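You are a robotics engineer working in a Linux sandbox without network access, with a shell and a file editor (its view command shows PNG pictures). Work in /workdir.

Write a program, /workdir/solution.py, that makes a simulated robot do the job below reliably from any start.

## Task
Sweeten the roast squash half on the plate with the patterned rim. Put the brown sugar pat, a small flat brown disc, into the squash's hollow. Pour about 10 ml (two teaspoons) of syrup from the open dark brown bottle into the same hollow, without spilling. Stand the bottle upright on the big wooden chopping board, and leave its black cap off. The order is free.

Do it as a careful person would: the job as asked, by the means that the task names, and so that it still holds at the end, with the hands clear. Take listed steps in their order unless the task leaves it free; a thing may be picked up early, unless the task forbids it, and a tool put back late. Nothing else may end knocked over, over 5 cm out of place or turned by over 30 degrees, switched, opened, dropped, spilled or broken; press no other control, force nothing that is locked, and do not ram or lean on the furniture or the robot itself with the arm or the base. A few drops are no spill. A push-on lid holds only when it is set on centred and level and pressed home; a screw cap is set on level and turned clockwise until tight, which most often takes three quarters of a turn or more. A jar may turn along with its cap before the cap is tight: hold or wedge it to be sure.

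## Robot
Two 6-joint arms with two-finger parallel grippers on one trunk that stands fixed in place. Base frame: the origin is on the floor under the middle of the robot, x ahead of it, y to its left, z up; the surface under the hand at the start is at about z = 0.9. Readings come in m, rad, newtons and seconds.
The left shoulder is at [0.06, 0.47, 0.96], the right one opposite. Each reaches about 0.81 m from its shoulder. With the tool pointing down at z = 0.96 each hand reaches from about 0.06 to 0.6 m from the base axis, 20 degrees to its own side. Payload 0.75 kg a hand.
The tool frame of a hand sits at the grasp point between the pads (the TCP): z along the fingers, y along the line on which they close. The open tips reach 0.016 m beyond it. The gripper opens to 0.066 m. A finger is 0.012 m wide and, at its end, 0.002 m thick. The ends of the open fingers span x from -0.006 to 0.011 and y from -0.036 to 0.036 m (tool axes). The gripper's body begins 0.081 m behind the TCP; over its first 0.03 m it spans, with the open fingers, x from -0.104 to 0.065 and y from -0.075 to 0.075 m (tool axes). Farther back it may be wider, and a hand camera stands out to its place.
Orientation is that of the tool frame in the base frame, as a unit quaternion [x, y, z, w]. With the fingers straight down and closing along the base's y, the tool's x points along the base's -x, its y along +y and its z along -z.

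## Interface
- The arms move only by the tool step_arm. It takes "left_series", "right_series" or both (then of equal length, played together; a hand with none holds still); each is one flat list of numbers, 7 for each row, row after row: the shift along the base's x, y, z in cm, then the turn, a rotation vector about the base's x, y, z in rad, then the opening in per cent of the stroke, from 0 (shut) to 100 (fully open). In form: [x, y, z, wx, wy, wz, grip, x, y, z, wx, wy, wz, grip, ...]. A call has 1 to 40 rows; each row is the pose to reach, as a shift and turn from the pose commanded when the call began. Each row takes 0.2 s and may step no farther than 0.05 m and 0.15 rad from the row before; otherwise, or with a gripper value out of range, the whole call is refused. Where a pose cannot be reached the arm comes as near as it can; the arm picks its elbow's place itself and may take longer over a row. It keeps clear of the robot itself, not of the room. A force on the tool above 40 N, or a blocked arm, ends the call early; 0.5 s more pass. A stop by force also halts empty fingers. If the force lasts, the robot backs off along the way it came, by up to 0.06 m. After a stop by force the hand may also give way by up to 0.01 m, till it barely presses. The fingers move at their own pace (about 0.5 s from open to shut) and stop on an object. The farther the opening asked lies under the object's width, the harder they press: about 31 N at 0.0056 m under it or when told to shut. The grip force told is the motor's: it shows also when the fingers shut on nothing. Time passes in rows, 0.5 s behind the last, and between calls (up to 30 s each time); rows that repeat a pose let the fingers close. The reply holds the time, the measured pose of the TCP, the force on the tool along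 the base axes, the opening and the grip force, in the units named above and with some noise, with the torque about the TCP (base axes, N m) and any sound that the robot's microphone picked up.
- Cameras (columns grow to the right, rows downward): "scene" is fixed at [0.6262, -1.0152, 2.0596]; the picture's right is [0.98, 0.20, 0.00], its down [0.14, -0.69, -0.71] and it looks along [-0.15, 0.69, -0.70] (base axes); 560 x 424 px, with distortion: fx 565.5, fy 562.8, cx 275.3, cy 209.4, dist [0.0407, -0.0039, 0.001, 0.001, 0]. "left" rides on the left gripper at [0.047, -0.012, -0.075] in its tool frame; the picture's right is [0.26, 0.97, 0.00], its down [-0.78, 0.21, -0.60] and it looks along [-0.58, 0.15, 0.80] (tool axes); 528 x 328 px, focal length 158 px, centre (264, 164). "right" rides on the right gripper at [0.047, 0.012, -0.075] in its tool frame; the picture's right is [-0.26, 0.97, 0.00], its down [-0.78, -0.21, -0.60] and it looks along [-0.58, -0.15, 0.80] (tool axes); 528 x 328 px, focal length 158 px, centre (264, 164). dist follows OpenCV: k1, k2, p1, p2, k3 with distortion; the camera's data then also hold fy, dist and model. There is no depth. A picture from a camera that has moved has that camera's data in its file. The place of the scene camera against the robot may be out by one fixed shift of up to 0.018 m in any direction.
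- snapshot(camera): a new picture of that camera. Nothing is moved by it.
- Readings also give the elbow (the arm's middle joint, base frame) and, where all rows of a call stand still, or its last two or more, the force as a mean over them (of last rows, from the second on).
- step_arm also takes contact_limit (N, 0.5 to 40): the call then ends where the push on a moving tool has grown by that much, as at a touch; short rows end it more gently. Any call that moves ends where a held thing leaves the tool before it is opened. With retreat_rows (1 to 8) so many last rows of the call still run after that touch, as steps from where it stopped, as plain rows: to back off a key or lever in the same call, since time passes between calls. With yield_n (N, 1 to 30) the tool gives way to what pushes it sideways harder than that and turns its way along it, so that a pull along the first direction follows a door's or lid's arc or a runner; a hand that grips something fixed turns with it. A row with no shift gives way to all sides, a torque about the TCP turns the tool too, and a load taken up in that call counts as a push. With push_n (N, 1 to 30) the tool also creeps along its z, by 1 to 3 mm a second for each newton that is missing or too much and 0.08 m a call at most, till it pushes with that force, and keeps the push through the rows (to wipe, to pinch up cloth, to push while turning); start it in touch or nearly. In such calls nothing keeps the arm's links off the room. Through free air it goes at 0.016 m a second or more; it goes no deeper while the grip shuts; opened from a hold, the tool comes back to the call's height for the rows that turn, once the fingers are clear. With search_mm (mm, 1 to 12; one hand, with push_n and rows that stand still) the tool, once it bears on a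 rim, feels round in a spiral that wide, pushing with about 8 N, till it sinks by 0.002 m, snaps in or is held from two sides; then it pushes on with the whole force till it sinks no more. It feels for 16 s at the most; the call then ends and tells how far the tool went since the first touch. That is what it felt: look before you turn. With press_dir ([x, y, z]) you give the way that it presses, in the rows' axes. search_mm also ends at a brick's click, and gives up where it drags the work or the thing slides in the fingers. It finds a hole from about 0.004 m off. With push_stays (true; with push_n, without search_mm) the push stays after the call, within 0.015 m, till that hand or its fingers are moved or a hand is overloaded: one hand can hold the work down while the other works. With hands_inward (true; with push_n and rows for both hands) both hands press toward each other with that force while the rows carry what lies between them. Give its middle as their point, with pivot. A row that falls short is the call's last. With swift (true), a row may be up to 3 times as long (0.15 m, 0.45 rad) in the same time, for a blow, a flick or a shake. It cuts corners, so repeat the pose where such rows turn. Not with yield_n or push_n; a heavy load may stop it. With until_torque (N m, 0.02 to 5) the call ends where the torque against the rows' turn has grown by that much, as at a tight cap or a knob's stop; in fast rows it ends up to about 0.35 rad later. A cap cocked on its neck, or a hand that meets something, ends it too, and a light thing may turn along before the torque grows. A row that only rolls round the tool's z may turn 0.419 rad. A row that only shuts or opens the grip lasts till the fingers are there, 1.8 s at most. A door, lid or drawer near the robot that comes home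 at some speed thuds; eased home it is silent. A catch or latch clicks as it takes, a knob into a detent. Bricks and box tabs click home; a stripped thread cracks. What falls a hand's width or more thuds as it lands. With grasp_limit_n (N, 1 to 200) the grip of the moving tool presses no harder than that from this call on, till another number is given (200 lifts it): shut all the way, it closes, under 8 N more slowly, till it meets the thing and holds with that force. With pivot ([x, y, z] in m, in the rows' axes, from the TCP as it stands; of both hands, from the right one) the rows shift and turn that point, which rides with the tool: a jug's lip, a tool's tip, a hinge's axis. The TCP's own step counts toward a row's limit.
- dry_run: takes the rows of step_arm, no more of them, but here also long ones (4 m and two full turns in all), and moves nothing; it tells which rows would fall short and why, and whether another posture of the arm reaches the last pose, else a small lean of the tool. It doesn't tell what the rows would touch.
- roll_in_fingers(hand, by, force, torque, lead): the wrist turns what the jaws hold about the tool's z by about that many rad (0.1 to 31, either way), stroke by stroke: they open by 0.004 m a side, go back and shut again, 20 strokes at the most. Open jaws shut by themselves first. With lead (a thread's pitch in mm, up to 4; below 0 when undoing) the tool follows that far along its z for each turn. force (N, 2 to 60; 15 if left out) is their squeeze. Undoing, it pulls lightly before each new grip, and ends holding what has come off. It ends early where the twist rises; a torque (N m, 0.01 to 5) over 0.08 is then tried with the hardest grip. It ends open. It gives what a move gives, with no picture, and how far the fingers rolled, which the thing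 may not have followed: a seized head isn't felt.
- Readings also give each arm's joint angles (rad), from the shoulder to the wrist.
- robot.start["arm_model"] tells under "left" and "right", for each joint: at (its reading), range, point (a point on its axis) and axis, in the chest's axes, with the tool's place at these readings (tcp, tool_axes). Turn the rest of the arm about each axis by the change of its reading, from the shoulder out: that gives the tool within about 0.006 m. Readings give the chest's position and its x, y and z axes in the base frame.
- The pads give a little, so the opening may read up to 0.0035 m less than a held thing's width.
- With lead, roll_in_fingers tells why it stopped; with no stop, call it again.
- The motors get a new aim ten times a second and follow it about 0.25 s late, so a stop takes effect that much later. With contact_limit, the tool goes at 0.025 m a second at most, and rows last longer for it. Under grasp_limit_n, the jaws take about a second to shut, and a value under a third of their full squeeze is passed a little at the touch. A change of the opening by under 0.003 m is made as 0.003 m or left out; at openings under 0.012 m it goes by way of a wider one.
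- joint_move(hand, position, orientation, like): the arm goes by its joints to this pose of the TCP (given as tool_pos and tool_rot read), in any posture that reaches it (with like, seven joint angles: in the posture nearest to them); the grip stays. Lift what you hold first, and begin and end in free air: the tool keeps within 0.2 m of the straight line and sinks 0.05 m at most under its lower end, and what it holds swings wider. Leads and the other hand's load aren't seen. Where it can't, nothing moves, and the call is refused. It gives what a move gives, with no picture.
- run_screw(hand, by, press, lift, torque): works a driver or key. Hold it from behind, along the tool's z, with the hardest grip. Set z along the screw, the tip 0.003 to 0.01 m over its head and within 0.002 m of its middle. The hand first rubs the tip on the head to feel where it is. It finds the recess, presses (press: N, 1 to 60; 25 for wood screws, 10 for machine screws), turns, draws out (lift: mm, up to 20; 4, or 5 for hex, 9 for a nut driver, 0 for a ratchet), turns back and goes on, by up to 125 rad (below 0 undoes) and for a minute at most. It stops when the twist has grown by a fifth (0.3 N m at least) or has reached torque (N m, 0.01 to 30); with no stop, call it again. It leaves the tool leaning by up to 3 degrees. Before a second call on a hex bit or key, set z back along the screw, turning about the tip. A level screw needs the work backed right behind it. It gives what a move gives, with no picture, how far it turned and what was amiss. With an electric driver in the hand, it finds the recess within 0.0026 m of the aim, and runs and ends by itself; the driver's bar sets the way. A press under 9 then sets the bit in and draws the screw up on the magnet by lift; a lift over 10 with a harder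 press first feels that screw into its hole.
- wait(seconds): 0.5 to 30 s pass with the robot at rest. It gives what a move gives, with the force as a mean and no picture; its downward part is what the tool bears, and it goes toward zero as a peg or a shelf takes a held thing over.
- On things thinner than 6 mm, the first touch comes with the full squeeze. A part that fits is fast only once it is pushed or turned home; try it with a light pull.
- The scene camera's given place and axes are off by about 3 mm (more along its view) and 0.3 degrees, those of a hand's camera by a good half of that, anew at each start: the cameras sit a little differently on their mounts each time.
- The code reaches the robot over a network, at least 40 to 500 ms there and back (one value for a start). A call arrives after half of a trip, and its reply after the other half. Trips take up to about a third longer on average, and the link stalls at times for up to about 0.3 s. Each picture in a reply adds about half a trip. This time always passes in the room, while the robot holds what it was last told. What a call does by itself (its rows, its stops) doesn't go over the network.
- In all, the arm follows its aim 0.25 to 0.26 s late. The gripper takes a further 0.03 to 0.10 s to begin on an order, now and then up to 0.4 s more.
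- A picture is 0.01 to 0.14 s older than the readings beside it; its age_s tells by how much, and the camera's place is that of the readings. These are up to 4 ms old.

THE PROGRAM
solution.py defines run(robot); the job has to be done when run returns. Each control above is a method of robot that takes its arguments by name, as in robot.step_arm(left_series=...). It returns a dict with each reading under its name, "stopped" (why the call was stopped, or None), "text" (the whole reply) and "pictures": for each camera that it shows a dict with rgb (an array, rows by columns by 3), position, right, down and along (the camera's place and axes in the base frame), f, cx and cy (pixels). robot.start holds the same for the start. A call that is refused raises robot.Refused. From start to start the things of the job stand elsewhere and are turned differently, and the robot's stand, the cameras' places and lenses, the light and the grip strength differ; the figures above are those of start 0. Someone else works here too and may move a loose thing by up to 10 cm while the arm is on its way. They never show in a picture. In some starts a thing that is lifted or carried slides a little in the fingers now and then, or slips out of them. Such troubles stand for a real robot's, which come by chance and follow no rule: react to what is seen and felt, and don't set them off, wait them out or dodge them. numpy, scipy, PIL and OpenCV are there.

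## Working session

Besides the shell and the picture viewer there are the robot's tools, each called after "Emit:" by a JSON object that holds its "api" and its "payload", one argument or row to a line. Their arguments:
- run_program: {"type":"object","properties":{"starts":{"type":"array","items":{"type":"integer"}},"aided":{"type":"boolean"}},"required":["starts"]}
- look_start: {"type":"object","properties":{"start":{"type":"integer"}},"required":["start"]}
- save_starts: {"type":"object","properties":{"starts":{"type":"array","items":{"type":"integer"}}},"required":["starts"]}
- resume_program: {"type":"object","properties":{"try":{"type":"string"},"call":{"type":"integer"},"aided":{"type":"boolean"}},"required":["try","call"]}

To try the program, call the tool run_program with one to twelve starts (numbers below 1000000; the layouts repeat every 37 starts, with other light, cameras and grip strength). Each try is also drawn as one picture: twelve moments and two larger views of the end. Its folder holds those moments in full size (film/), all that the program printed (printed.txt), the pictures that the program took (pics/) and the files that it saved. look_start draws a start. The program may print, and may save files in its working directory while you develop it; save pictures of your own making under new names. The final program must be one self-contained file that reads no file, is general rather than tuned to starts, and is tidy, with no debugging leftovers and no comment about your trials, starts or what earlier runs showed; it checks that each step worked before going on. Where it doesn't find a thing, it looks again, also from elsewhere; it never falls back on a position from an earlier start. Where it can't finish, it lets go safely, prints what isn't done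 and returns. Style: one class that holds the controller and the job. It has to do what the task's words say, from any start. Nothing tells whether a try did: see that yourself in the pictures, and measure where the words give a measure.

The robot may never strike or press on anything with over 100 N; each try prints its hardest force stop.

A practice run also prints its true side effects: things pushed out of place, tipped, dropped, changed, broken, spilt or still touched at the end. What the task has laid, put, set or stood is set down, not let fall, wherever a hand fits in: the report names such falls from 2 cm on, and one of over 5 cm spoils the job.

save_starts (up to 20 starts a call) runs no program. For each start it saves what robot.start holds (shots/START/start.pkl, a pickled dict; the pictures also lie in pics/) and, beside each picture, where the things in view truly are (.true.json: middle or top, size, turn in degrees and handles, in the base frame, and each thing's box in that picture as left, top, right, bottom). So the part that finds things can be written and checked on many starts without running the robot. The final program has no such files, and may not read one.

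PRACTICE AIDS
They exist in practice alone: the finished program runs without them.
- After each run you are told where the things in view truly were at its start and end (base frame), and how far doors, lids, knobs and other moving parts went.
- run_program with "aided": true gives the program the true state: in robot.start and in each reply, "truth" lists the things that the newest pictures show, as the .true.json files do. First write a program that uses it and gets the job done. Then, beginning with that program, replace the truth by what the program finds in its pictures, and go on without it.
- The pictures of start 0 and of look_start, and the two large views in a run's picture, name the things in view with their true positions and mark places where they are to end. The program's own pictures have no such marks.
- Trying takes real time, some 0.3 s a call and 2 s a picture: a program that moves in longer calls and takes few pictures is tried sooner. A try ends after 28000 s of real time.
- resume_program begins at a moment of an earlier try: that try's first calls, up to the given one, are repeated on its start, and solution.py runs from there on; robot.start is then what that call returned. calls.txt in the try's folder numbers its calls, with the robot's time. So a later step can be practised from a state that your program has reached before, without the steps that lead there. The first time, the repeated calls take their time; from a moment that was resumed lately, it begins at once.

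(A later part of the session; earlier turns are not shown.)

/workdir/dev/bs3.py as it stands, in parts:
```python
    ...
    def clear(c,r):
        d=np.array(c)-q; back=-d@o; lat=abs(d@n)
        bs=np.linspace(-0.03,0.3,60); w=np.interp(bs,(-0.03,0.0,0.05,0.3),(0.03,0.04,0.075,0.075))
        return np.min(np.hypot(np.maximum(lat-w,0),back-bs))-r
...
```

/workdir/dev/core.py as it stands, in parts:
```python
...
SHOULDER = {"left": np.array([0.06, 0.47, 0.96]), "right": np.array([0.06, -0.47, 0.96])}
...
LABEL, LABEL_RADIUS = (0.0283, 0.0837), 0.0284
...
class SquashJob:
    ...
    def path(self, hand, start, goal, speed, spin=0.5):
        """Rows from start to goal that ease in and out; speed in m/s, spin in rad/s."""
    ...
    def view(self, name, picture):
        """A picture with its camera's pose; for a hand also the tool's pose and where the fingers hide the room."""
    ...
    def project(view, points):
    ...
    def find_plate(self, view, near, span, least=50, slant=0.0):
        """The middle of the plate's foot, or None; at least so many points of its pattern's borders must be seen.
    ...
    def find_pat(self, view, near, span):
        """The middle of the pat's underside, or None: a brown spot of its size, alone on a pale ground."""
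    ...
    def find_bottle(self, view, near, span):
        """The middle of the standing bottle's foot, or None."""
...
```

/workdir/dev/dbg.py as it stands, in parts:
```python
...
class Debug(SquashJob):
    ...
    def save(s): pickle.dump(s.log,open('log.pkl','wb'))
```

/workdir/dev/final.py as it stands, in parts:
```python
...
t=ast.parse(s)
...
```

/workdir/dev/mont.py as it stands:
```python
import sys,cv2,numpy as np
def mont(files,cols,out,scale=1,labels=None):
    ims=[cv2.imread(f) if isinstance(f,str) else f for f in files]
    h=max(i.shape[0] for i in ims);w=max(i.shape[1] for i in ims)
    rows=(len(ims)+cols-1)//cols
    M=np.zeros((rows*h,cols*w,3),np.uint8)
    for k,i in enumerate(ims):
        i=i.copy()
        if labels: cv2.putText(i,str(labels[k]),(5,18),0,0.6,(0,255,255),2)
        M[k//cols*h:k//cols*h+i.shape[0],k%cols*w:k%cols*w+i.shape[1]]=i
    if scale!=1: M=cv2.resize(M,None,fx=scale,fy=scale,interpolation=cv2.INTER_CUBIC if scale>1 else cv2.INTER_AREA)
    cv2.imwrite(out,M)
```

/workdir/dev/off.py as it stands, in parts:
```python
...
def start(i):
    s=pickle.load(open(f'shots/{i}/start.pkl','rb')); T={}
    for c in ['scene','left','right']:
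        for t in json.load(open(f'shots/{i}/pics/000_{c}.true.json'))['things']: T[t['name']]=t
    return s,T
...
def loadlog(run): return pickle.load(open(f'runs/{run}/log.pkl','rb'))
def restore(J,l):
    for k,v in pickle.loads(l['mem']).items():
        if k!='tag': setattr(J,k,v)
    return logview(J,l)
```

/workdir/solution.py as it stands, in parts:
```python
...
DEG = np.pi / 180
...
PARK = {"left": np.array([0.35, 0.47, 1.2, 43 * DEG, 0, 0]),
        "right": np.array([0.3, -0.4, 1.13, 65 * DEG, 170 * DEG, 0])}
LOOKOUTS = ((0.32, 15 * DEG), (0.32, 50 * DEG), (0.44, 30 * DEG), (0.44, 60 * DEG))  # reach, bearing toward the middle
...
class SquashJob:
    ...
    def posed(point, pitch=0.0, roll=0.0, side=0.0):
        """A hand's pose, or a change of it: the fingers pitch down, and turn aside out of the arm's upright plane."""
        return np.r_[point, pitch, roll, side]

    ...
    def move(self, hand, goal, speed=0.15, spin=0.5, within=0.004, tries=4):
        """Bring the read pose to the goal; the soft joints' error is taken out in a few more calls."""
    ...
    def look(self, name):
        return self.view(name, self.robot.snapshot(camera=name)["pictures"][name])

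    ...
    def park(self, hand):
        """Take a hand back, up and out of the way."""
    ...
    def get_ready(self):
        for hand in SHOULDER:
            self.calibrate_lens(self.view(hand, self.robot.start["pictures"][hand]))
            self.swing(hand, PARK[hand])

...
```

```bash
cd /workdir; cat > dev/t6.py <<'E'
from off import *
import glob
def pic(p):
    x=json.load(open(p[:-4]+'.json')); x['rgb']=cv2.imread(p)[...,::-1].copy(); return x
J=SquashJob.__new__(SquashJob); J.state={'left_gripper_width':0.066,'right_gripper_width':0.066}
J.lens_shift={h:np.zeros(3) for h in SHOULDER}; J.lean={h:np.zeros(3) for h in SHOULDER}
fr=J.fit_round; fits=[]
def spy(*a):
    f=fr(*a); fits.append(f); return f
J.fit_round=spy
def name(T,key):
    for k,v in T.items():
        if key in k and 'centre' in v: return v
runs=sorted(glob.glob('runs/06[1-4]*'))+sorted(glob.glob('runs/05[3-8]*'))+sorted(glob.glob('runs/060*'))
for d in runs:
    st=int(d.split('start')[1]); s,T=start(st%37)
    P=sorted(glob.glob(d+'/pics/*_scene.png'),key=lambda p:int(os.path.basename(p).split('_')[0]))
    if len(P)<4: print(d,'few',len(P)); continue
    tb=[v for k,v in T.items() if 'bottle' in k and 'cap' not in k and 'centre' in v]
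    tp=name(T,'sugar pat'); tl=[v for k,v in T.items() if 'plate' in k and 'centre' in v]
    v=J.view('scene',pic(P[1])); pat=J.find_pat(v,np.array([0.42,-0.15,0.9]),0.35)
    pl=J.find_plate(v,np.array([0.42,-0.15,0.9]),0.35)
    v=J.view('scene',pic(P[3])); fits.clear(); b=J.find_bottle(v,np.array([0.42,0.15,0.9]),0.35)
    f=max(fits,key=lambda f:f.hits)
    def err(x,ts): return 'None' if x is None else '%4.0f'%(1000*min([np.linalg.norm(x[:2]-np.array(t['centre'][:2])) for t in ts] or [9]))
    c=np.array(tb[0]['centre']) if tb else np.array([0.42,0.15,0.9])
    e=v.eye-c; el=np.degrees(np.arcsin(e[2]/np.linalg.norm(e)))
    lab=np.linalg.norm(np.diff(J.project(v,np.array([[c[0],c[1],0.9+LABEL[0]],[c[0],c[1],0.9+LABEL[1]]])),axis=0))
    print(d[5:],'pat',err(pat,[tp] if tp else []),'plate',err(pl,tl),'bottle',err(b,tb),'share %.2f hits %d'%(f.share,f.hits),'elev %.0f label %.1f px'%(el,lab),flush=True)
E
timeout 570 python3 dev/t6.py
```

```text
061_start125 pat   10 plate    7 bottle   10 share 0.94 hits 77 elev 52 label 10.7 px
061_start126 pat    4 plate    9 bottle    6 share 0.95 hits 78 elev 36 label 14.4 px
061_start127 pat   12 plate   12 bottle   11 share 0.95 hits 78 elev 48 label 12.8 px
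061_start128 pat    2 plate    2 bottle   14 share 0.96 hits 79 elev 33 label 17.8 px
062_start20 pat   19 plate   13 bottle   33 share 0.95 hits 78 elev 24 label 15.7 px
062_start21 pat   11 plate    8 bottle   20 share 0.94 hits 77 elev 43 label 13.0 px
062_start22 pat   21 plate   15 bottle   32 share 0.94 hits 77 elev 26 label 16.8 px
062_start23 pat    3 plate    5 bottle   14 share 0.94 hits 77 elev 24 label 16.4 px
062_start24 pat    8 plate    9 bottle   12 share 0.70 hits 57 elev 64 label 8.9 px
062_start25 pat   14 plate   13 bottle   23 share 0.93 hits 76 elev 45 label 13.5 px
062_start26 pat   14 plate   12 bottle   24 share 0.84 hits 69 elev 36 label 15.3 px
062_start27 pat    7 plate    7 bottle   10 share 0.88 hits 72 elev 42 label 14.8 px
062_start28 pat   20 plate   14 bottle   34 share 0.93 hits 76 elev 29 label 17.1 px
062_start29 pat    4 plate    3 bottle    4 share 0.94 hits 77 elev 42 label 13.6 px
063_start30 pat    7 plate    7 bottle   12 share 0.94 hits 77 elev 54 label 12.8 px
063_start31 pat    3 plate    2 bottle    5 share 0.95 hits 78 elev 48 label 12.2 px
063_start32 pat    5 plate    2 bottle    2 share 0.67 hits 55 elev 72 label 6.5 px
063_start33 pat   11 plate    8 bottle   10 share 0.78 hits 64 elev 63 label 9.5 px
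063_start34 pat    8 plate    7 bottle None share 0.50 hits 41 elev 81 label 3.3 px
063_start35 pat   11 plate    8 bottle None share 0.38 hits 31 elev 85 label 1.9 px
063_start36 pat   12 plate None bottle   14 share 0.85 hits 70 elev 15 label 19.8 px
064_start1002 pat    8 plate   11 bottle   14 share 0.61 hits 50 elev 71 label 6.8 px
064_start1004 pat   11 plate    9 bottle    9 share 0.82 hits 67 elev 53 label 10.6 px
064_start1010 pat   13 plate   11 bottle   19 share 0.94 hits 77 elev 38 label 16.2 px
064_start1011 pat   27 plate   20 bottle   41 share 0.95 hits 78 elev 23 label 19.9 px
064_start1014 pat    3 plate    4 bottle   11 share 0.91 hits 75 elev 41 label 13.5 px
064_start1019 pat    8 plate    8 bottle    8 share 0.94 hits 77 elev 41 label 14.3 px
064_start1022 pat   16 plate   14 bottle   33 share 0.94 hits 77 elev 26 label 15.2 px
064_start1023 pat    5 plate    4 bottle    3 share 0.94 hits 77 elev 39 label 14.0 px
064_start1026 pat    7 plate    6 bottle   13 share 0.95 hits 78 elev 22 label 22.2 px
064_start1031 pat    5 plate    7 bottle None share 0.30 hits 25 elev 80 label 3.7 px
064_start1035 pat    9 plate    7 bottle  207 share 0.61 hits 50 elev 86 label 1.1 px
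064_start999 pat    6 plate    7 bottle   13 share 0.93 hits 76 elev 39 label 14.6 px
053_start46 pat   14 plate   10 bottle   23 share 0.94 hits 77 elev 21 label 17.7 px
053_start47 pat    5 plate    8 bottle None share 0.51 hits 42 elev 79 label 3.9 px
053_start48 pat None plate   10 bottle   21 share 0.89 hits 73 elev 41 label 14.7 px
053_start49 pat None plate    8 bottle   16 share 0.94 hits 77 elev 46 label 12.2 px
053_start50 pat   13 plate   12 bottle   13 share 0.73 hits 60 elev 80 label 3.0 px
053_start51 pat   10 plate    7 bottle   21 share 0.95 hits 78 elev 33 label 15.7 px
053_start52 pat    4 plate None bottle   16 share 0.90 hits 74 elev 37 label 13.9 px
053_start53 pat    7 plate    8 bottle   16 share 0.95 hits 78 elev 34 label 15.9 px
053_start54 pat    3 plate    6 bottle    9 share 0.94 hits 77 elev 44 label 12.4 px
053_start56 pat    9 plate    9 bottle   14 share 0.91 hits 75 elev 35 label 16.0 px
054_start74 pat    6 plate    3 bottle    3 share 0.94 hits 77 elev 27 label 15.6 px
054_start75 pat None plate   16 bottle   26 share 0.94 hits 77 elev 47 label 12.7 px
054_start76 pat    4 plate    4 bottle    5 share 0.93 hits 76 elev 42 label 14.1 px
054_start77 pat None plate   10 bottle    9 share 0.90 hits 74 elev 57 label 9.1 px
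054_start78 pat   17 plate   12 bottle None share 0.52 hits 43 elev 82 label 2.8 px
054_start79 pat    9 plate   11 bottle   15 share 0.62 hits 51 elev 69 label 6.7 px
055_start41 pat   12 plate    4 bottle   18 share 0.95 hits 78 elev 40 label 16.8 px
055_start74 pat    6 plate    3 bottle    3 share 0.94 hits 77 elev 27 label 15.6 px
055_start75 pat None plate   16 bottle   26 share 0.95 hits 78 elev 47 label 12.7 px
055_start76 pat    4 plate    4 bottle    5 share 0.90 hits 74 elev 42 label 14.1 px
055_start77 pat None plate   10 bottle    9 share 0.90 hits 74 elev 57 label 9.1 px
055_start80 pat   11 plate   10 bottle   16 share 0.93 hits 76 elev 38 label 14.9 px
055_start81 pat   24 plate None bottle   45 share 0.84 hits 69 elev 15 label 21.6 px
055_start82 pat   12 plate    7 bottle   14 share 0.93 hits 76 elev 25 label 16.6 px
056_start41 pat   12 plate    4 bottle   18 share 0.95 hits 78 elev 40 label 16.8 px
056_start76 pat    4 plate    4 bottle    5 share 0.90 hits 74 elev 42 label 14.1 px
056_start77 pat None plate   10 bottle    9 share 0.91 hits 75 elev 57 label 9.1 px
056_start83 pat    9 plate    8 bottle   12 share 0.95 hits 78 elev 38 label 15.3 px
056_start84 pat    5 plate    6 bottle    7 share 0.96 hits 79 elev 46 label 14.0 px
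056_start85 pat    5 plate    8 bottle    5 share 0.95 hits 78 elev 35 label 17.2 px
056_start86 pat    8 plate    7 bottle    9 share 0.91 hits 75 elev 36 label 19.2 px
056_start87 pat    9 plate   10 bottle   12 share 0.77 hits 63 elev 63 label 8.9 px
057_start77 pat None plate   10 bottle    9 share 0.90 hits 74 elev 57 label 9.1 px
057_start79 pat    9 plate   11 bottle   15 share 0.63 hits 52 elev 69 label 6.7 px
057_start80 pat   11 plate   10 bottle   16 share 0.91 hits 75 elev 38 label 14.9 px
057_start84 pat    5 plate    6 bottle    7 share 0.96 hits 79 elev 46 label 14.0 px
057_start85 pat    5 plate    8 bottle    5 share 0.95 hits 78 elev 35 label 17.2 px
057_start88 pat   10 plate   10 bottle   15 share 0.94 hits 77 elev 51 label 11.0 px
057_start89 pat    8 plate    9 bottle   10 share 0.93 hits 76 elev 45 label 11.8 px
057_start90 pat   12 plate    8 bottle   24 share 0.95 hits 78 elev 36 label 15.9 px
058_start111 pat   25 plate   15 bottle   33 share 0.95 hits 78 elev 23 label 23.0 px
058_start112 pat    7 plate    9 bottle   11 share 0.94 hits 77 elev 38 label 15.1 px
058_start113 pat   19 plate   16 bottle   25 share 0.95 hits 78 elev 26 label 22.3 px
058_start114 pat   14 plate    9 bottle   21 share 0.90 hits 74 elev 21 label 18.6 px
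058_start115 pat    3 plate    3 bottle    4 share 0.94 hits 77 elev 38 label 15.8 px
058_start117 pat   14 plate   11 bottle   13 share 0.94 hits 77 elev 34 label 15.7 px
058_start122 pat None plate    2 bottle    7 share 0.87 hits 71 elev 41 label 14.7 px
058_start91 pat    2 plate    2 bottle    5 share 0.94 hits 77 elev 37 label 14.9 px
058_start92 pat    9 plate   10 bottle   17 share 0.94 hits 77 elev 43 label 13.5 px
058_start93 pat    9 plate    9 bottle   17 share 0.95 hits 78 elev 41 label 17.6 px
060_start116 pat   10 plate    9 bottle   15 share 0.90 hits 74 elev 43 label 14.7 px
060_start119 pat    4 plate    8 bottle    8 share 0.91 hits 75 elev 25 label 15.4 px
060_start120 pat   15 plate   15 bottle   34 share 0.90 hits 74 elev 23 label 15.7 px
060_start121 pat   12 plate    9 bottle    7 share 0.94 hits 77 elev 43 label 14.9 px
060_start123 pat    9 plate   10 bottle   17 share 0.96 hits 79 elev 22 label 19.7 px
060_start124 pat   11 plate   11 bottle   11 share 0.68 hits 56 elev 64 label 10.1 px
060_start154 pat    7 plate    7 bottle   11 share 0.94 hits 77 elev 20 label 18.7 px
060_start160 pat   15 plate   10 bottle   17 share 0.93 hits 76 elev 26 label 17.5 px
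```

```bash
cd /workdir; cat dev/mk.py; cat dev/dbg.py; cat dev/full.py; cat dev/pert.py; cat dev/ev.py; cat dev/ends.py
```

```text
import sys,pickle
src=open('dev/core.py').read().split('\ndef run(robot)')[0]+open('dev/dbg.py').read()
if len(sys.argv)>2:
    l=pickle.load(open(f'runs/{sys.argv[2]}/log.pkl','rb'))[int(sys.argv[3])]; src+=f"\nMEM={l['mem']!r}\n"; print('call',l.get('call'),l['tag'])
src+=open(f'dev/{sys.argv[1]}.py').read(); compile(src,'s','exec'); open('solution.py','w').write(src)


import pickle, sys
np.set_printoptions(suppress=True, precision=4, linewidth=220)
class Counted:
    def __init__(s, robot): s._r=robot; s.calls=0; s.f=open('moves.txt','w'); s.start=robot.start; s.Refused=robot.Refused; s.t=0; s.truth=None
    def __getattr__(s, n):
        f=getattr(s._r,n)
        def g(**k):
            s.calls+=1; r=f(**k); s.t=r.get('t',s.t); s.truth=r.get('truth')
            if n!='snapshot':
                h='left' if 'left_series' in k or k.get('hand')=='left' else 'right'
                print(s.calls,round(s.t,1),n,h[0],sys._getframe(2).f_code.co_name,len(k.get(h+'_series',[]))//7,np.round(r[h+'_tool_pos'],3),r[h+'_force'],np.round(np.delete(r[h+'_joint angles'],2),2),r[h+'_gripper_width'],'' if 'contact_limit' in k else r['stopped'] or '',file=s.f,flush=True)
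            return r
        return g
class Debug(SquashJob):
    MUTE=('spot',)
    def __init__(s, robot):
        s.log=[]; s.tag=''; s.notes=open('notes.txt','w')
        super().__init__(Counted(robot))
    def note(s,*v):
        if v[0] in s.MUTE: return
        print(f"[{s.robot.t:.1f} c{s.robot.calls} p{len(s.log)-1}]",*[round(float(x),4) if isinstance(x,(float,np.floating)) else x[:30] if isinstance(x,str) else x for x in v],file=s.notes,flush=True)
    def truth(s,n):
        for t in s.robot.truth or s.state.get('truth') or []:
            if t['name']==n: return t
    def view(s,name,picture):
        f=sys._getframe(2 if sys._getframe(1).f_code.co_name=='look' else 1).f_code.co_name
        s.log.append(dict(tag=f"{len(s.log)}{s.tag or f}",cam=name,pic=picture,call=s.robot.calls,t=s.robot.t,last={k:v for k,v in s.state.items() if k not in('pictures','text','arm_model')},truth=s.robot.truth or s.state.get('truth'),
            mem=pickle.dumps({k:v for k,v in vars(s).items() if k not in('robot','state','log','notes') and not hasattr(v,'rgb') and not callable(v)})))
        return super().view(name,picture)
    def recall(s):
        vars(s).update(pickle.loads(MEM)); s.tag=''
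    def save(s): pickle.dump(s.log,open('log.pkl','wb'))
def run(robot):
    e=Debug(robot)
    try: e.do()
    finally: e.save()

class Pert(Debug):
    """Sightings are offset till a given look, as if the thing had stood there and was then moved."""
    def __init__(s, robot):
        super().__init__(robot)
        s.rng=np.random.default_rng(int(abs(robot.start['left_tool_pos'][0])*1e4))
        s.left={'pat':s.rng.integers(1,4),'bottle':s.rng.integers(1,3),'plate':1}
        s.off={}
        s.note('PERT',[str(s.left)])
    def shifted(s,what,view,near,span,f):
        if s.left[what]<=0: return f(view,near,span)
        true=f(view,near-s.off.get(what,0),span)
        if true is None: return None
        if what not in s.off:
            hand='left' if what=='bottle' else 'right'
            out=s.outward(hand,true); a=s.rng.uniform(100,260)*DEG if what!='plate' else s.rng.uniform(0,6.28)
            if what=='pat': a=s.rng.uniform(170,290)*DEG
            s.off[what]=0.1*(np.cos(a)*out+np.sin(a)*np.cross(UP,out))
            s.note('PERT',what,s.off[what])
        s.left[what]-=1
        return true+s.off[what]
    def find_pat(s,view,near,span): return s.shifted('pat',view,near,span,super().find_pat)
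    def find_bottle(s,view,near,span): return s.shifted('bottle',view,near,span,super().find_bottle)
    def find_plate(s,view,near,span,*a):
        if a: return super().find_plate(view,near,span,*a)
        return s.shifted('plate',view,near,span,super().find_plate)
def run(robot):
    e=Pert(robot)
    try: e.do()
    finally: e.save()
"""Check unaided runs from their saved pictures: ev.py RUN... -> pool volume, montage (pat laid | pool | end)."""
from off import *
import glob
def pic(p):
    d=json.load(open(p[:-4]+'.json')); d['rgb']=cv2.imread(p)[...,::-1].copy(); return d
ims=[];lab=[]
for r in sys.argv[1:]:
  for d in sorted(glob.glob(f'runs/{r}_start*') if '_' not in r else [f'runs/{r}'],key=lambda d:int(d.split('start')[1])):
    P=sorted(glob.glob(d+'/pics/*.png'),key=lambda p:int(os.path.basename(p).split('_')[0])); cam=[p.split('_')[-1][:-4] for p in P]
    R=[i for i,c in enumerate(cam) if c=='right']; last=R[-1]
    if 'Not done' in open(d+'/printed.txt').read(): print(d[5:],open(d+'/printed.txt').read()); continue
    # the pour: right pictures at the same place as the last one
    pos=lambda i:np.array(json.load(open(P[i][:-4]+'.json'))['position'])
    seq=[]
    for i in R[::-1]:
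        if np.linalg.norm(pos(i)-pos(last))>0.004: break
        seq.append(i)
    seq=seq[::-1]
    J=SquashJob.__new__(SquashJob); J.state={'left_gripper_width':0.066,'right_gripper_width':0.066}
    J.lens_shift={h:np.zeros(3) for h in SHOULDER}; J.lean={h:np.zeros(3) for h in SHOULDER}
    J.calibrate_lens(J.view('right',pic(d+'/pics/000_right.png')))
    sc=[p for p,c in zip(P,cam) if c=='scene']
    J.plate=J.find_plate(J.view('scene',pic(sc[2])),np.array([0.42,-0.15,0.9]),0.35)
    if J.plate is None:
        J.plate=J.find_plate(J.view('right',pic(P[R[1]])),np.array([0.42,-0.15,0.9]),0.35); print('  no plate in the scene picture; hand camera at',pos(R[1]),'finds',J.plate); R=R[1:]
    J.hollow=J.plate+HOLLOW_FLOOR*UP
    for i in (R[1],seq[0],seq[0]): ok=J.locate_hollow(J.view('right',pic(P[i])))
    V=[J.pool_volume(J.view('right',pic(P[i]))) for i in seq]
    print(d[5:],repr(open(d+'/printed.txt').read().strip()[:200]),ok,'dry %.1f'%V[0],'ml:',' '.join('%.1f'%(v-V[0]) for v in V[1:] if v-V[0]>0.45))
    g=lambda p:np.ascontiguousarray((255*(cv2.imread(p)/255)**.8).astype(np.uint8)[0:290,110:440])
    a,b=g(P[seq[0]]),g(P[last]); e=cv2.imread(sorted(glob.glob(d+'/film/*.png'))[-1]) if glob.glob(d+'/film/*.png') else None
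    ims+=[a,b]; lab+=[d[5:]+' before',d[5:]+' %.1f ml'%(V[-1]-V[0])]
mont(ims,6 if len(ims)>8 else 4,'dev/m0.png',labels=lab)
from off import *
import glob
ims=[];lab=[]
for r in sys.argv[1:]:
  for d in sorted(glob.glob(f'runs/{r}_start*'),key=lambda d:int(d.split('start')[1])):
    e=cv2.imread(sorted(glob.glob(d+'/film/*.png'))[-1]); ims.append(e); lab.append(d[5:])
    P=sorted(glob.glob(d+'/pics/*.png'),key=lambda p:int(os.path.basename(p).split('_')[0]))
    print(d[5:],e.shape,''.join(p.split('_')[-1][0] for p in P[3:]))
mont(ims,4,'dev/m0.png',labels=lab,scale=480/ims[0].shape[1])
```

```bash
cd /workdir; cp solution.py dev/solution_v10.py; cat > dev/lk.py <<'E'

def run(robot):
    e=Debug(robot)
    try:
        e.get_ready()
        for hand in ('right','left'):
            side=np.sign(SHOULDER[hand][1])
            if hand=='left': e.tag='park'; e.look('left')
            for i,(reach,bearing) in enumerate(LOOKOUTS):
                point = SHOULDER[hand] + [reach * np.cos(bearing), -side * reach * np.sin(bearing), 0.22]
                e.move(hand, e.posed(point, 60 * DEG, PARK[hand][4]), tries=0)
                e.tag='look%d'%i; e.look(hand)
            e.park(hand)
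    finally: e.save()
E
python3 dev/mk.py lk; python3 -c "print([37*60+i for i in range(37)])"
```

```text
[2220, 2221, 2222, 2223, 2224, 2225, 2226, 2227, 2228, 2229, 2230, 2231, 2232, 2233, 2234, 2235, 2236, 2237, 2238, 2239, 2240, 2241, 2242, 2243, 2244, 2245, 2246, 2247, 2248, 2249, 2250, 2251, 2252, 2253, 2254, 2255, 2256]
```

Emit:
{"api": "run_program", "payload": {
  "starts": [2220,2221,2222,2223,2224,2225,2226,2227,2228,2229,2230,2231]
}}

```text
start 2220: the program ran to its end; ended at 44 s after 23 calls; force stops 0; side effects: none; picture: runs/066_start2220/film.png
truly, at the start (base frame, m): brown sugar pat middle [0.281, -0.401, 0.905], turned -172.0 degrees; squash top [0.41, -0.1, 0.919], turned -90.0 degrees; maple syrup bottle middle [0.435, 0.129, 0.975], turned -25.0 degrees; roast squash half middle [0.406, -0.107, 0.927], turned -90.0 degrees; butcher block board middle [0.774, 0.433, 0.919], turned -90.0 degrees; patterned plate middle [0.41, -0.1, 0.913], turned -90.0 degrees; syrup bottle cap middle [0.45, 0.25, 0.909], turned -90.0 degrees; steel vanilla cup middle [0.615, 0.182, 0.953], turned -90.0 degrees; mug middle [0.66, -0.16, 0.947], turned 110.0 degrees
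truly, at the end (base frame, m): brown sugar pat middle [0.281, -0.401, 0.905], turned -172.0 degrees; squash top [0.41, -0.1, 0.919], turned -90.0 degrees; maple syrup bottle middle [0.435, 0.129, 0.975], turned -25.0 degrees; roast squash half middle [0.406, -0.107, 0.927], turned -90.0 degrees; butcher block board middle [0.774, 0.433, 0.919], turned -90.0 degrees; spice grater middle [0.577, 0.525, 0.947], turned -93.0 degrees; syrup bottle cap middle [0.45, 0.25, 0.909], turned -90.0 degrees; patterned plate middle [0.41, -0.1, 0.913], turned -90.0 degrees; cinnamon stick middle [0.603, 0.337, 0.942], turned -148.0 degrees; top baking cabinet drawer middle [0.477, -0.47, 0.779], slid to 0.0 (shut 0.0, open 0.475)
truly, parts that move: top baking cabinet drawer slides from 0 (shut) to 475 (open) mm: 0 at the start, 0 to 0 on the way, 0 at the end

start 2221: the program ran to its end; ended at 34 s after 23 calls; force stops 0; side effects: none; picture: runs/066_start2221/film.png
truly, at the start (base frame, m): brown sugar pat middle [0.285, -0.331, 0.905], turned -13.0 degrees; squash top [0.41, -0.1, 0.919], turned -90.0 degrees; maple syrup bottle middle [0.35, 0.217, 0.975], turned 178.0 degrees; roast squash half middle [0.406, -0.107, 0.927], turned -90.0 degrees; butcher block board middle [0.774, 0.433, 0.919], turned -90.0 degrees; patterned plate middle [0.41, -0.1, 0.913], turned -90.0 degrees; syrup bottle cap middle [0.45, 0.25, 0.909], turned -90.0 degrees; steel vanilla cup middle [0.615, 0.182, 0.953], turned -90.0 degrees; cinnamon stick middle [0.603, 0.337, 0.942], turned -148.0 degrees; mug middle [0.66, -0.16, 0.947], turned 110.0 degrees
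truly, at the end (base frame, m): brown sugar pat middle [0.285, -0.331, 0.905], turned -13.0 degrees; squash top [0.41, -0.1, 0.919], turned -90.0 degrees; maple syrup bottle middle [0.35, 0.217, 0.975], turned 178.0 degrees; roast squash half middle [0.406, -0.107, 0.927], turned -90.0 degrees; butcher block board middle [0.774, 0.433, 0.919], turned -90.0 degrees; spice grater middle [0.576, 0.525, 0.947], turned -93.0 degrees; syrup bottle cap middle [0.45, 0.25, 0.909], turned -90.0 degrees; patterned plate middle [0.41, -0.1, 0.913], turned -90.0 degrees; cinnamon stick middle [0.603, 0.337, 0.942], turned -148.0 degrees; top baking cabinet drawer middle [0.477, -0.47, 0.779], slid to 0.0 (shut 0.0, open 0.475)
truly, parts that move: top baking cabinet drawer slides from 0 (shut) to 475 (open) mm: 0 at the start, 0 to 0 on the way, 0 at the end

start 2222: the program ran to its end; ended at 36 s after 23 calls; force stops 0; side effects: none; picture: runs/066_start2222/film.png
truly, at the start (base frame, m): brown sugar pat middle [0.28, -0.336, 0.905], turned 69.0 degrees; squash top [0.41, -0.05, 0.919], turned -90.0 degrees; maple syrup bottle middle [0.484, 0.22, 0.975], turned -1.0 degrees; roast squash half middle [0.406, -0.057, 0.927], turned -90.0 degrees; butcher block board middle [0.774, 0.483, 0.919], turned -90.0 degrees; syrup bottle cap middle [0.45, 0.3, 0.909], turned -90.0 degrees; patterned plate middle [0.41, -0.05, 0.913], turned -90.0 degrees; steel vanilla cup middle [0.615, 0.232, 0.953], turned -90.0 degrees; cinnamon stick middle [0.603, 0.387, 0.942], turned -148.0 degrees; top baking cabinet drawer middle [0.477, -0.42, 0.779], slid to 0.0 (shut 0.0, open 0.475)
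truly, at the end (base frame, m): brown sugar pat middle [0.28, -0.336, 0.905], turned 69.0 degrees; squash top [0.41, -0.05, 0.919], turned -90.0 degrees; maple syrup bottle middle [0.484, 0.22, 0.975], turned -1.0 degrees; roast squash half middle [0.406, -0.057, 0.927], turned -90.0 degrees; butcher block board middle [0.774, 0.483, 0.919], turned -90.0 degrees; syrup bottle cap middle [0.45, 0.3, 0.909], turned -90.0 degrees; spice grater middle [0.576, 0.575, 0.947], turned -93.0 degrees; cinnamon stick middle [0.603, 0.387, 0.942], turned -148.0 degrees; top baking cabinet drawer middle [0.477, -0.42, 0.779], slid to 0.0 (shut 0.0, open 0.475); patterned plate middle [0.41, -0.05, 0.913], turned -90.0 degrees; steel vanilla cup middle [0.615, 0.232, 0.953], turned -90.0 degrees
truly, parts that move: top baking cabinet drawer slides from 0 (shut) to 475 (open) mm: 0 at the start, 0 to 0 on the way, 0 at the end; toaster oven door turns from 0 (shut) to 88 (open) degrees: -0 at the start, -0 to -0 on the way, -0 at the end

start 2223: the program ran to its end; ended at 35 s after 23 calls; force stops 0; side effects: none; picture: runs/066_start2223/film.png
truly, at the start (base frame, m): brown sugar pat middle [0.259, -0.376, 0.905], turned -138.0 degrees; squash top [0.41, -0.15, 0.919], turned -90.0 degrees; maple syrup bottle middle [0.378, 0.108, 0.975], turned 90.0 degrees; roast squash half middle [0.406, -0.157, 0.927], turned -90.0 degrees; butcher block board middle [0.782, 0.398, 0.919], turned 85.0 degrees; patterned plate middle [0.41, -0.15, 0.913], turned -90.0 degrees; syrup bottle cap middle [0.45, 0.2, 0.909], turned -90.0 degrees; mug middle [0.66, -0.21, 0.947], turned 110.0 degrees; sign card middle [0.595, 0.271, 0.938], turned 84.0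 degrees
truly, at the end (base frame, m): brown sugar pat middle [0.259, -0.376, 0.905], turned -138.0 degrees; squash top [0.41, -0.15, 0.919], turned -90.0 degrees; maple syrup bottle middle [0.378, 0.108, 0.975], turned 90.0 degrees; roast squash half middle [0.406, -0.157, 0.927], turned -90.0 degrees; butcher block board middle [0.782, 0.398, 0.919], turned 85.0 degrees; pepper mill plunger middle [0.587, 0.428, 1.13], slid to -0.0 (shut 0.0, open 0.016); pepper mill barrel middle [0.587, 0.428, 1.064], turned 85.0 degrees; mill crank middle [0.629, 0.393, 1.061], turned to 0.0 degrees (shut 0.0, open 360.0); steel pepper mill middle [0.587, 0.428, 0.982], turned 85.0 degrees; patterned plate middle [0.41, -0.15, 0.913], turned -90.0 degrees; mill hatch middle [0.65, 0.399, 1.016], turned to 0.0 degrees (shut 0.0, open 40.0); chrome crank mill middle [0.647, 0.423, 0.995], turned 7.0 degrees; top baking cabinet drawer middle [0.477, -0.52, 0.779], slid to 0.0 (shut 0.0, open 0.475); syrup bottle cap middle [0.45, 0.2, 0.909], turned -90.0 degrees; sign card middle [0.595, 0.271, 0.938], turned 84.0 degrees; tongs middle [0.686, -0.321, 0.915], turned 0.0 degrees
truly, parts that move: pepper mill plunger slides from 0 (shut) to 16 (open) mm: -0 at the start, -0 to -0 on the way, -0 at the end; mill crank turns from 0 (shut) to 360 (open) degrees: 0 at the start, 0 to 0 on the way, 0 at the end; mill hatch turns from 0 (shut) to 40 (open) degrees: 0 at the start, 0 to 0 on the way, 0 at the end; top baking cabinet drawer slides from 0 (shut) to 475 (open) mm: 0 at the start, 0 to 0 on the way, 0 at the end

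start 2224: the program ran to its end; ended at 38 s after 23 calls; force stops 0; side effects: none; picture: runs/066_start2224/film.png
truly, at the start (base frame, m): brown sugar pat middle [0.359, -0.332, 0.905], turned 38.0 degrees; squash top [0.41, -0.15, 0.919], turned -90.0 degrees; maple syrup bottle middle [0.44, 0.113, 0.975], turned -136.0 degrees; roast squash half middle [0.406, -0.157, 0.927], turned -90.0 degrees; butcher block board middle [0.774, 0.383, 0.919], turned -90.0 degrees; patterned plate middle [0.41, -0.15, 0.913], turned -90.0 degrees; syrup bottle cap middle [0.45, 0.2, 0.909], turned -90.0 degrees; steel vanilla cup middle [0.615, 0.132, 0.953], turned -90.0 degrees; cinnamon stick middle [0.603, 0.287, 0.942], turned -148.0 degrees
truly, at the end (base frame, m): brown sugar pat middle [0.359, -0.332, 0.905], turned 38.0 degrees; squash top [0.41, -0.15, 0.919], turned -90.0 degrees; maple syrup bottle middle [0.44, 0.113, 0.975], turned -136.0 degrees; roast squash half middle [0.406, -0.157, 0.927], turned -90.0 degrees; butcher block board middle [0.774, 0.383, 0.919], turned -90.0 degrees; spice grater middle [0.577, 0.475, 0.947], turned -93.0 degrees; patterned plate middle [0.41, -0.15, 0.913], turned -90.0 degrees; cinnamon stick middle [0.603, 0.287, 0.942], turned -148.0 degrees; top baking cabinet drawer middle [0.477, -0.52, 0.779], slid to 0.0 (shut 0.0, open 0.475); syrup bottle cap middle [0.45, 0.2, 0.909], turned -90.0 degrees
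truly, parts that move: top baking cabinet drawer slides from 0 (shut) to 475 (open) mm: 0 at the start, 0 to 0 on the way, 0 at the end

start 2225: the program ran to its end; ended at 37 s after 23 calls; force stops 0; side effects: none; picture: runs/066_start2225/film.png
truly, at the start (base frame, m): brown sugar pat middle [0.446, -0.347, 0.905], turned -149.0 degrees; squash top [0.41, -0.05, 0.919], turned -90.0 degrees; maple syrup bottle middle [0.455, 0.193, 0.975], turned 116.0 degrees; roast squash half middle [0.406, -0.057, 0.927], turned -90.0 degrees; butcher block board middle [0.739, 0.483, 0.919], turned 91.0 degrees; patterned plate middle [0.41, -0.05, 0.913], turned -90.0 degrees; syrup bottle cap middle [0.45, 0.3, 0.909], turned -90.0 degrees; sign card middle [0.566, 0.338, 0.938], turned 90.0 degrees; mug middle [0.66, -0.11, 0.947], turned 110.0 degrees
truly, at the end (base frame, m): brown sugar pat middle [0.446, -0.347, 0.905], turned -149.0 degrees; squash top [0.41, -0.05, 0.919], turned -90.0 degrees; maple syrup bottle middle [0.455, 0.193, 0.975], turned 116.0 degrees; roast squash half middle [0.406, -0.057, 0.927], turned -90.0 degrees; butcher block board middle [0.739, 0.483, 0.919], turned 91.0 degrees; pepper mill plunger middle [0.542, 0.493, 1.13], slid to -0.0 (shut 0.0, open 0.016); pepper mill barrel middle [0.542, 0.493, 1.064], turned 91.0 degrees; mill crank middle [0.587, 0.463, 1.061], turned to 0.0 degrees (shut 0.0, open 360.0); steel pepper mill middle [0.542, 0.493, 0.982], turned 91.0 degrees; mill hatch middle [0.607, 0.471, 1.016], turned to 0.0 degrees (shut 0.0, open 40.0); chrome crank mill middle [0.602, 0.495, 0.995], turned 13.0 degrees; sign card middle [0.566, 0.338, 0.938], turned 90.0 degrees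; top baking cabinet drawer middle [0.477, -0.42, 0.779], slid to 0.0 (shut 0.0, open 0.475); patterned plate middle [0.41, -0.05, 0.913], turned -90.0 degrees
truly, parts that move: pepper mill plunger slides from 0 (shut) to 16 (open) mm: -0 at the start, -0 to -0 on the way, -0 at the end; mill crank turns from 0 (shut) to 360 (open) degrees: 0 at the start, 0 to 0 on the way, 0 at the end; mill hatch turns from 0 (shut) to 40 (open) degrees: 0 at the start, 0 to 0 on the way, 0 at the end; top baking cabinet drawer slides from 0 (shut) to 475 (open) mm: 0 at the start, 0 to 0 on the way, 0 at the end

start 2226: the program ran to its end; ended at 35 s after 23 calls; force stops 0; side effects: none; picture: runs/066_start2226/film.png
truly, at the start (base frame, m): brown sugar pat middle [0.357, -0.395, 0.905], turned 6.0 degrees; squash top [0.41, -0.1, 0.919], turned -90.0 degrees; maple syrup bottle middle [0.473, 0.173, 0.975], turned -138.0 degrees; roast squash half middle [0.406, -0.107, 0.927], turned -90.0 degrees; butcher block board middle [0.77, 0.447, 0.919], turned 93.0 degrees; patterned plate middle [0.41, -0.1, 0.913], turned -90.0 degrees; syrup bottle cap middle [0.45, 0.25, 0.909], turned -90.0 degrees; sign card middle [0.601, 0.297, 0.938], turned 92.0 degrees; pepper mill plunger middle [0.572, 0.451, 1.13], slid to -0.0 (shut 0.0, open 0.016); pepper mill barrel middle [0.572, 0.451, 1.064], turned 93.0 degrees; mill crank middle [0.618, 0.423, 1.061], turned to 0.0 degrees (shut 0.0, open 360.0); steel pepper mill middle [0.572, 0.451, 0.982], turned 93.0 degrees; mill hatch middle [0.639, 0.431, 1.016], turned to 0.0 degrees (shut 0.0, open 40.0); mug middle [0.66, -0.16, 0.947], turned 110.0 degrees
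truly, at the end (base frame, m): brown sugar pat middle [0.357, -0.395, 0.905], turned 6.0 degrees; squash top [0.41, -0.1, 0.919], turned -90.0 degrees; maple syrup bottle middle [0.473, 0.173, 0.975], turned -138.0 degrees; roast squash half middle [0.406, -0.107, 0.927], turned -90.0 degrees; butcher block board middle [0.77, 0.447, 0.919], turned 93.0 degrees; pepper mill plunger middle [0.572, 0.451, 1.13], slid to -0.0 (shut 0.0, open 0.016); pepper mill barrel middle [0.572, 0.451, 1.064], turned 93.0 degrees; mill crank middle [0.618, 0.423, 1.061], turned to 0.0 degrees (shut 0.0, open 360.0); steel pepper mill middle [0.572, 0.451, 0.982], turned 93.0 degrees; mill hatch middle [0.639, 0.431, 1.016], turned to 0.0 degrees (shut 0.0, open 40.0); chrome crank mill middle [0.632, 0.455, 0.995], turned 15.0 degrees; syrup bottle cap middle [0.45, 0.25, 0.909], turned -90.0 degrees; patterned plate middle [0.41, -0.1, 0.913], turned -90.0 degrees; top baking cabinet drawer middle [0.477, -0.47, 0.779], slid to 0.0 (shut 0.0, open 0.475); sign card middle [0.601, 0.297, 0.938], turned 92.0 degrees
truly, parts that move: pepper mill plunger slides from 0 (shut) to 16 (open) mm: -0 at the start, -0 to -0 on the way, -0 at the end; mill crank turns from 0 (shut) to 360 (open) degrees: 0 at the start, 0 to 0 on the way, 0 at the end; mill hatch turns from 0 (shut) to 40 (open) degrees: 0 at the start, 0 to 0 on the way, 0 at the end; top baking cabinet drawer slides from 0 (shut) to 475 (open) mm: 0 at the start, 0 to 0 on the way, 0 at the end

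start 2227: the program ran to its end; ended at 39 s after 23 calls; force stops 0; side effects: none; picture: runs/066_start2227/film.png
truly, at the start (base frame, m): brown sugar pat middle [0.402, -0.37, 0.905], turned 97.0 degrees; squash top [0.41, -0.05, 0.919], turned -90.0 degrees; maple syrup bottle middle [0.444, 0.171, 0.975], turned -58.0 degrees; roast squash half middle [0.406, -0.057, 0.927], turned -90.0 degrees; butcher block board middle [0.774, 0.483, 0.919], turned -90.0 degrees; patterned plate middle [0.41, -0.05, 0.913], turned -90.0 degrees; syrup bottle cap middle [0.45, 0.3, 0.909], turned -90.0 degrees; steel vanilla cup middle [0.615, 0.232, 0.953], turned -90.0 degrees; mug middle [0.66, -0.11, 0.947], turned 110.0 degrees
truly, at the end (base frame, m): brown sugar pat middle [0.402, -0.37, 0.905], turned 97.0 degrees; squash top [0.41, -0.05, 0.919], turned -90.0 degrees; maple syrup bottle middle [0.444, 0.171, 0.975], turned -58.0 degrees; roast squash half middle [0.406, -0.057, 0.927], turned -90.0 degrees; butcher block board middle [0.774, 0.483, 0.919], turned -90.0 degrees; syrup bottle cap middle [0.45, 0.3, 0.909], turned -90.0 degrees; spice grater middle [0.576, 0.575, 0.947], turned -93.0 degrees; cinnamon stick middle [0.603, 0.387, 0.942], turned -148.0 degrees; top baking cabinet drawer middle [0.477, -0.42, 0.779], slid to 0.0 (shut 0.0, open 0.475); patterned plate middle [0.41, -0.05, 0.913], turned -90.0 degrees; steel vanilla cup middle [0.615, 0.232, 0.953], turned -90.0 degrees
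truly, parts that move: top baking cabinet drawer slides from 0 (shut) to 475 (open) mm: 0 at the start, 0 to 0 on the way, 0 at the end; toaster oven door turns from 0 (shut) to 88 (open) degrees: -0 at the start, -0 to -0 on the way, -0 at the end

start 2228: the program ran to its end; ended at 44 s after 23 calls; force stops 0; side effects: none; picture: runs/066_start2228/film.png
truly, at the start (base frame, m): brown sugar pat middle [0.256, -0.288, 0.905], turned -93.0 degrees; squash top [0.41, -0.05, 0.919], turned -90.0 degrees; maple syrup bottle middle [0.348, 0.204, 0.975], turned -71.0 degrees; roast squash half middle [0.406, -0.057, 0.927], turned -90.0 degrees; butcher block board middle [0.774, 0.483, 0.919], turned -90.0 degrees; patterned plate middle [0.41, -0.05, 0.913], turned -90.0 degrees; syrup bottle cap middle [0.45, 0.3, 0.909], turned -90.0 degrees; steel vanilla cup middle [0.615, 0.232, 0.953], turned -90.0 degrees; cinnamon stick middle [0.603, 0.387, 0.942], turned -148.0 degrees; mug middle [0.66, -0.11, 0.947], turned 110.0 degrees
truly, at the end (base frame, m): brown sugar pat middle [0.256, -0.288, 0.905], turned -93.0 degrees; squash top [0.41, -0.05, 0.919], turned -90.0 degrees; maple syrup bottle middle [0.348, 0.204, 0.975], turned -71.0 degrees; roast squash half middle [0.406, -0.057, 0.927], turned -90.0 degrees; butcher block board middle [0.774, 0.483, 0.919], turned -90.0 degrees; syrup bottle cap middle [0.45, 0.3, 0.909], turned -90.0 degrees; spice grater middle [0.577, 0.575, 0.947], turned -93.0 degrees; cinnamon stick middle [0.603, 0.387, 0.942], turned -148.0 degrees; top baking cabinet drawer middle [0.477, -0.42, 0.779], slid to 0.0 (shut 0.0, open 0.475); patterned plate middle [0.41, -0.05, 0.913],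 turned -90.0 degrees
truly, parts that move: top baking cabinet drawer slides from 0 (shut) to 475 (open) mm: 0 at the start, 0 to 0 on the way, 0 at the end; toaster oven door turns from 0 (shut) to 88 (open) degrees: -0 at the start, -0 to -0 on the way, -0 at the end

start 2229: the program ran to its end; ended at 35 s after 23 calls; force stops 0; side effects: none; picture: runs/066_start2229/film.png
truly, at the start (base frame, m): brown sugar pat middle [0.366, -0.347, 0.905], turned -93.0 degrees; squash top [0.41, -0.1, 0.919], turned -90.0 degrees; maple syrup bottle middle [0.367, 0.224, 0.975], turned 51.0 degrees; roast squash half middle [0.406, -0.107, 0.927], turned -90.0 degrees; butcher block board middle [0.774, 0.433, 0.919], turned -90.0 degrees; patterned plate middle [0.41, -0.1, 0.913], turned -90.0 degrees; syrup bottle cap middle [0.45, 0.25, 0.909], turned -90.0 degrees; steel vanilla cup middle [0.615, 0.182, 0.953], turned -90.0 degrees; mug middle [0.66, -0.16, 0.947], turned 110.0 degrees
truly, at the end (base frame, m): brown sugar pat middle [0.366, -0.347, 0.905], turned -93.0 degrees; squash top [0.41, -0.1, 0.919], turned -90.0 degrees; maple syrup bottle middle [0.367, 0.224, 0.975], turned 51.0 degrees; roast squash half middle [0.406, -0.107, 0.927], turned -90.0 degrees; butcher block board middle [0.774, 0.433, 0.919], turned -90.0 degrees; spice grater middle [0.577, 0.525, 0.947], turned -93.0 degrees; syrup bottle cap middle [0.45, 0.25, 0.909], turned -90.0 degrees; patterned plate middle [0.41, -0.1, 0.913], turned -90.0 degrees; top baking cabinet drawer middle [0.477, -0.47, 0.779], slid to 0.0 (shut 0.0, open 0.475); cinnamon stick middle [0.603, 0.337, 0.942], turned -148.0 degrees
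truly, parts that move: top baking cabinet drawer slides from 0 (shut) to 475 (open) mm: 0 at the start, 0 to 0 on the way, 0 at the end

start 2230: the program ran to its end; ended at 39 s after 23 calls; force stops 0; side effects: none; picture: runs/066_start2230/film.png
truly, at the start (base frame, m): brown sugar pat middle [0.497, -0.253, 0.905], turned -150.0 degrees; squash top [0.41, -0.05, 0.919], turned -90.0 degrees; maple syrup bottle middle [0.434, 0.199, 0.975], turned 38.0 degrees; roast squash half middle [0.406, -0.057, 0.927], turned -90.0 degrees; butcher block board middle [0.774, 0.483, 0.919], turned -90.0 degrees; patterned plate middle [0.41, -0.05, 0.913], turned -90.0 degrees; syrup bottle cap middle [0.45, 0.3, 0.909], turned -90.0 degrees; steel vanilla cup middle [0.615, 0.232, 0.953], turned -90.0 degrees; mug middle [0.66, -0.11, 0.947], turned 110.0 degrees
truly, at the end (base frame, m): brown sugar pat middle [0.497, -0.253, 0.905], turned -150.0 degrees; squash top [0.41, -0.05, 0.919], turned -90.0 degrees; maple syrup bottle middle [0.434, 0.199, 0.975], turned 38.0 degrees; roast squash half middle [0.406, -0.057, 0.927], turned -90.0 degrees; butcher block board middle [0.774, 0.483, 0.919], turned -90.0 degrees; syrup bottle cap middle [0.45, 0.3, 0.909], turned -90.0 degrees; spice grater middle [0.577, 0.575, 0.947], turned -93.0 degrees; cinnamon stick middle [0.603, 0.387, 0.942], turned -148.0 degrees; top baking cabinet drawer middle [0.477, -0.42, 0.779], slid to 0.0 (shut 0.0, open 0.475); patterned plate middle [0.41, -0.05, 0.913], turned -90.0 degrees; steel vanilla cup middle [0.615, 0.232, 0.953], turned -90.0 degrees
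truly, parts that move: top baking cabinet drawer slides from 0 (shut) to 475 (open) mm: 0 at the start, 0 to 0 on the way, 0 at the end; toaster oven door turns from 0 (shut) to 88 (open) degrees: -0 at the start, -0 to -0 on the way, -0 at the end

start 2231: the program ran to its end; ended at 44 s after 23 calls; force stops 0; side effects: none; picture: runs/066_start2231/film.png
truly, at the start (base frame, m): brown sugar pat middle [0.331, -0.325, 0.905], turned -87.0 degrees; squash top [0.41, -0.1, 0.919], turned -90.0 degrees; maple syrup bottle middle [0.387, 0.111, 0.975], turned -24.0 degrees; roast squash half middle [0.406, -0.107, 0.927], turned -90.0 degrees; butcher block board middle [0.809, 0.446, 0.919], turned 87.0 degrees; patterned plate middle [0.41, -0.1, 0.913], turned -90.0 degrees; syrup bottle cap middle [0.45, 0.25, 0.909], turned -90.0 degrees; mug middle [0.66, -0.16, 0.947], turned 110.0 degrees
truly, at the end (base frame, m): brown sugar pat middle [0.331, -0.325, 0.905], turned -87.0 degrees; squash top [0.41, -0.1, 0.919], turned -90.0 degrees; maple syrup bottle middle [0.387, 0.111, 0.975], turned -24.0 degrees; roast squash half middle [0.406, -0.107, 0.927], turned -90.0 degrees; butcher block board middle [0.809, 0.446, 0.919], turned 87.0 degrees; pepper mill plunger middle [0.613, 0.469, 1.13], slid to -0.0 (shut 0.0, open 0.016); pepper mill barrel middle [0.613, 0.469, 1.064], turned 87.0 degrees; mill crank middle [0.656, 0.437, 1.061], turned to 0.0 degrees (shut 0.0, open 360.0); steel pepper mill middle [0.613, 0.469, 0.982], turned 87.0 degrees; mill hatch middle [0.677, 0.443, 1.016], turned to 0.0 degrees (shut 0.0, open 40.0); syrup bottle cap middle [0.45, 0.25, 0.909], turned -90.0 degrees; patterned plate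 middle [0.41, -0.1, 0.913], turned -90.0 degrees; chrome crank mill middle [0.673, 0.467, 0.995], turned 9.0 degrees; top baking cabinet drawer middle [0.477, -0.47, 0.779], slid to 0.0 (shut 0.0, open 0.475); sign card middle [0.626, 0.313, 0.938], turned 86.0 degrees
truly, parts that move: pepper mill plunger slides from 0 (shut) to 16 (open) mm: -0 at the start, -0 to -0 on the way, -0 at the end; mill crank turns from 0 (shut) to 360 (open) degrees: 0 at the start, 0 to 0 on the way, 0 at the end; mill hatch turns from 0 (shut) to 40 (open) degrees: 0 at the start, 0 to 0 on the way, 0 at the end; top baking cabinet drawer slides from 0 (shut) to 475 (open) mm: 0 at the start, 0 to 0 on the way, 0 at the end
```

```bash
cd /workdir; python3 dev/final.py; cat > dev/t7.py <<'E'
from off import *
import glob
def name(T,key): return [v for k,v in T.items() if key in k and 'centre' in v and 'cap' not in k]
for d in sorted(glob.glob(f'runs/{sys.argv[1]}_*')):
    st=int(d.split('start')[1]); s,T=start(st%37); L=loadlog(d[5:])
    J=SquashJob.__new__(SquashJob); fr=J.fit_round; fits=[]
    def spy(*a):
        f=fr(*a); fits.append(f); return f
    J.fit_round=spy
    def err(x,ts): return '   -' if x is None else '%4.0f'%(1000*min([np.linalg.norm(x[:2]-np.array(t['centre'][:2])) for t in ts] or [9]))
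    o={'pat':[],'plate':[],'bottle':[]}
    for l in L[2:]:
        v=restore(J,l); near=np.array([0.42,0.15 if l['cam']=='left' else -0.15,0.9])
        if l['cam']=='right':
            o['pat'].append(err(J.find_pat(v,near,0.35),name(T,'sugar pat')))
            o['plate'].append(err(J.find_plate(v,near,0.35),name(T,'patterned plate')))
        else:
            fits.clear(); b=J.find_bottle(v,near,0.35); f=max(fits,key=lambda f:f.hits)
            o['bottle'].append(err(b,name(T,'syrup bottle'))+'(%.2f %d)'%(f.share,f.hits))
    print(st,' | '.join(k+' '+' '.join(v) for k,v in o.items()),flush=True)
E
timeout 570 python3 dev/t7.py 066
```

```text
1118 lines; longest 120
2220 pat   12   15   12   15 | plate    2    3    2    6 | bottle    -(0.32 26)    5(0.85 70)   15(0.93 76)    -(0.64 36)    7(0.87 71)
2221 pat   18   22   14   21 | plate    9    9    7    3 | bottle    -(0.34 28)    -(0.47 23)    3(0.78 64)    -(0.39 27)    -(0.30 25)
2222 pat    6   12   12   18 | plate   15   11    9    6 | bottle    -(0.27 22)    6(0.87 66)   15(0.90 66)    3(0.71 51)   16(0.69 46)
2223 pat   12   11   12   11 | plate    6    4    6    7 | bottle    -(0.23 19)   21(0.74 40)   11(0.87 71)    -(0.37 27)   12(0.85 56)
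2224 pat   26    -   22    - | plate    7    9    6    5 | bottle    -(0.23 19)   28(0.88 72)   12(0.90 74)   25(0.64 44)    6(0.80 66)
2225 pat    5    -   12    - | plate   19   10   11    5 | bottle    -(0.33 27)    7(0.82 67)  272(0.59 48)    -(0.26 21)   15(0.84 69)
2226 pat   11    -   10    - | plate    9   10    6    7 | bottle    -(0.23 18)   20(0.88 66)   27(0.91 49)   15(0.70 57)   14(0.76 62)
2227 pat    6    -   12    - | plate   13    9    7    8 | bottle    -(0.23 19)   13(0.83 68)   11(0.92 71)    -(0.63 34)    4(0.83 68)
2228 pat    -   26   30   32 | plate   10    2    6    5 | bottle    -(0.34 28)    -(0.53 32)   13(0.84 69)    -(0.24 20)    -(0.29 24)
2229 pat   12    -   10    - | plate    3    4    2    5 | bottle    -(0.29 24)    -(0.45 28)   14(0.77 63)    -(0.30 25)    -(0.30 25)
2230 pat   35   37   28    - | plate    -    4    4    9 | bottle    -(0.33 27)    7(0.85 69)   16(0.89 68)    -(0.28 23)    -(0.43 32)
2231 pat   11    9    9    9 | plate    7    4    5    4 | bottle    -(0.28 23)    -(0.42 29)   10(0.79 65)    -(0.28 23)   11(0.74 61)
```

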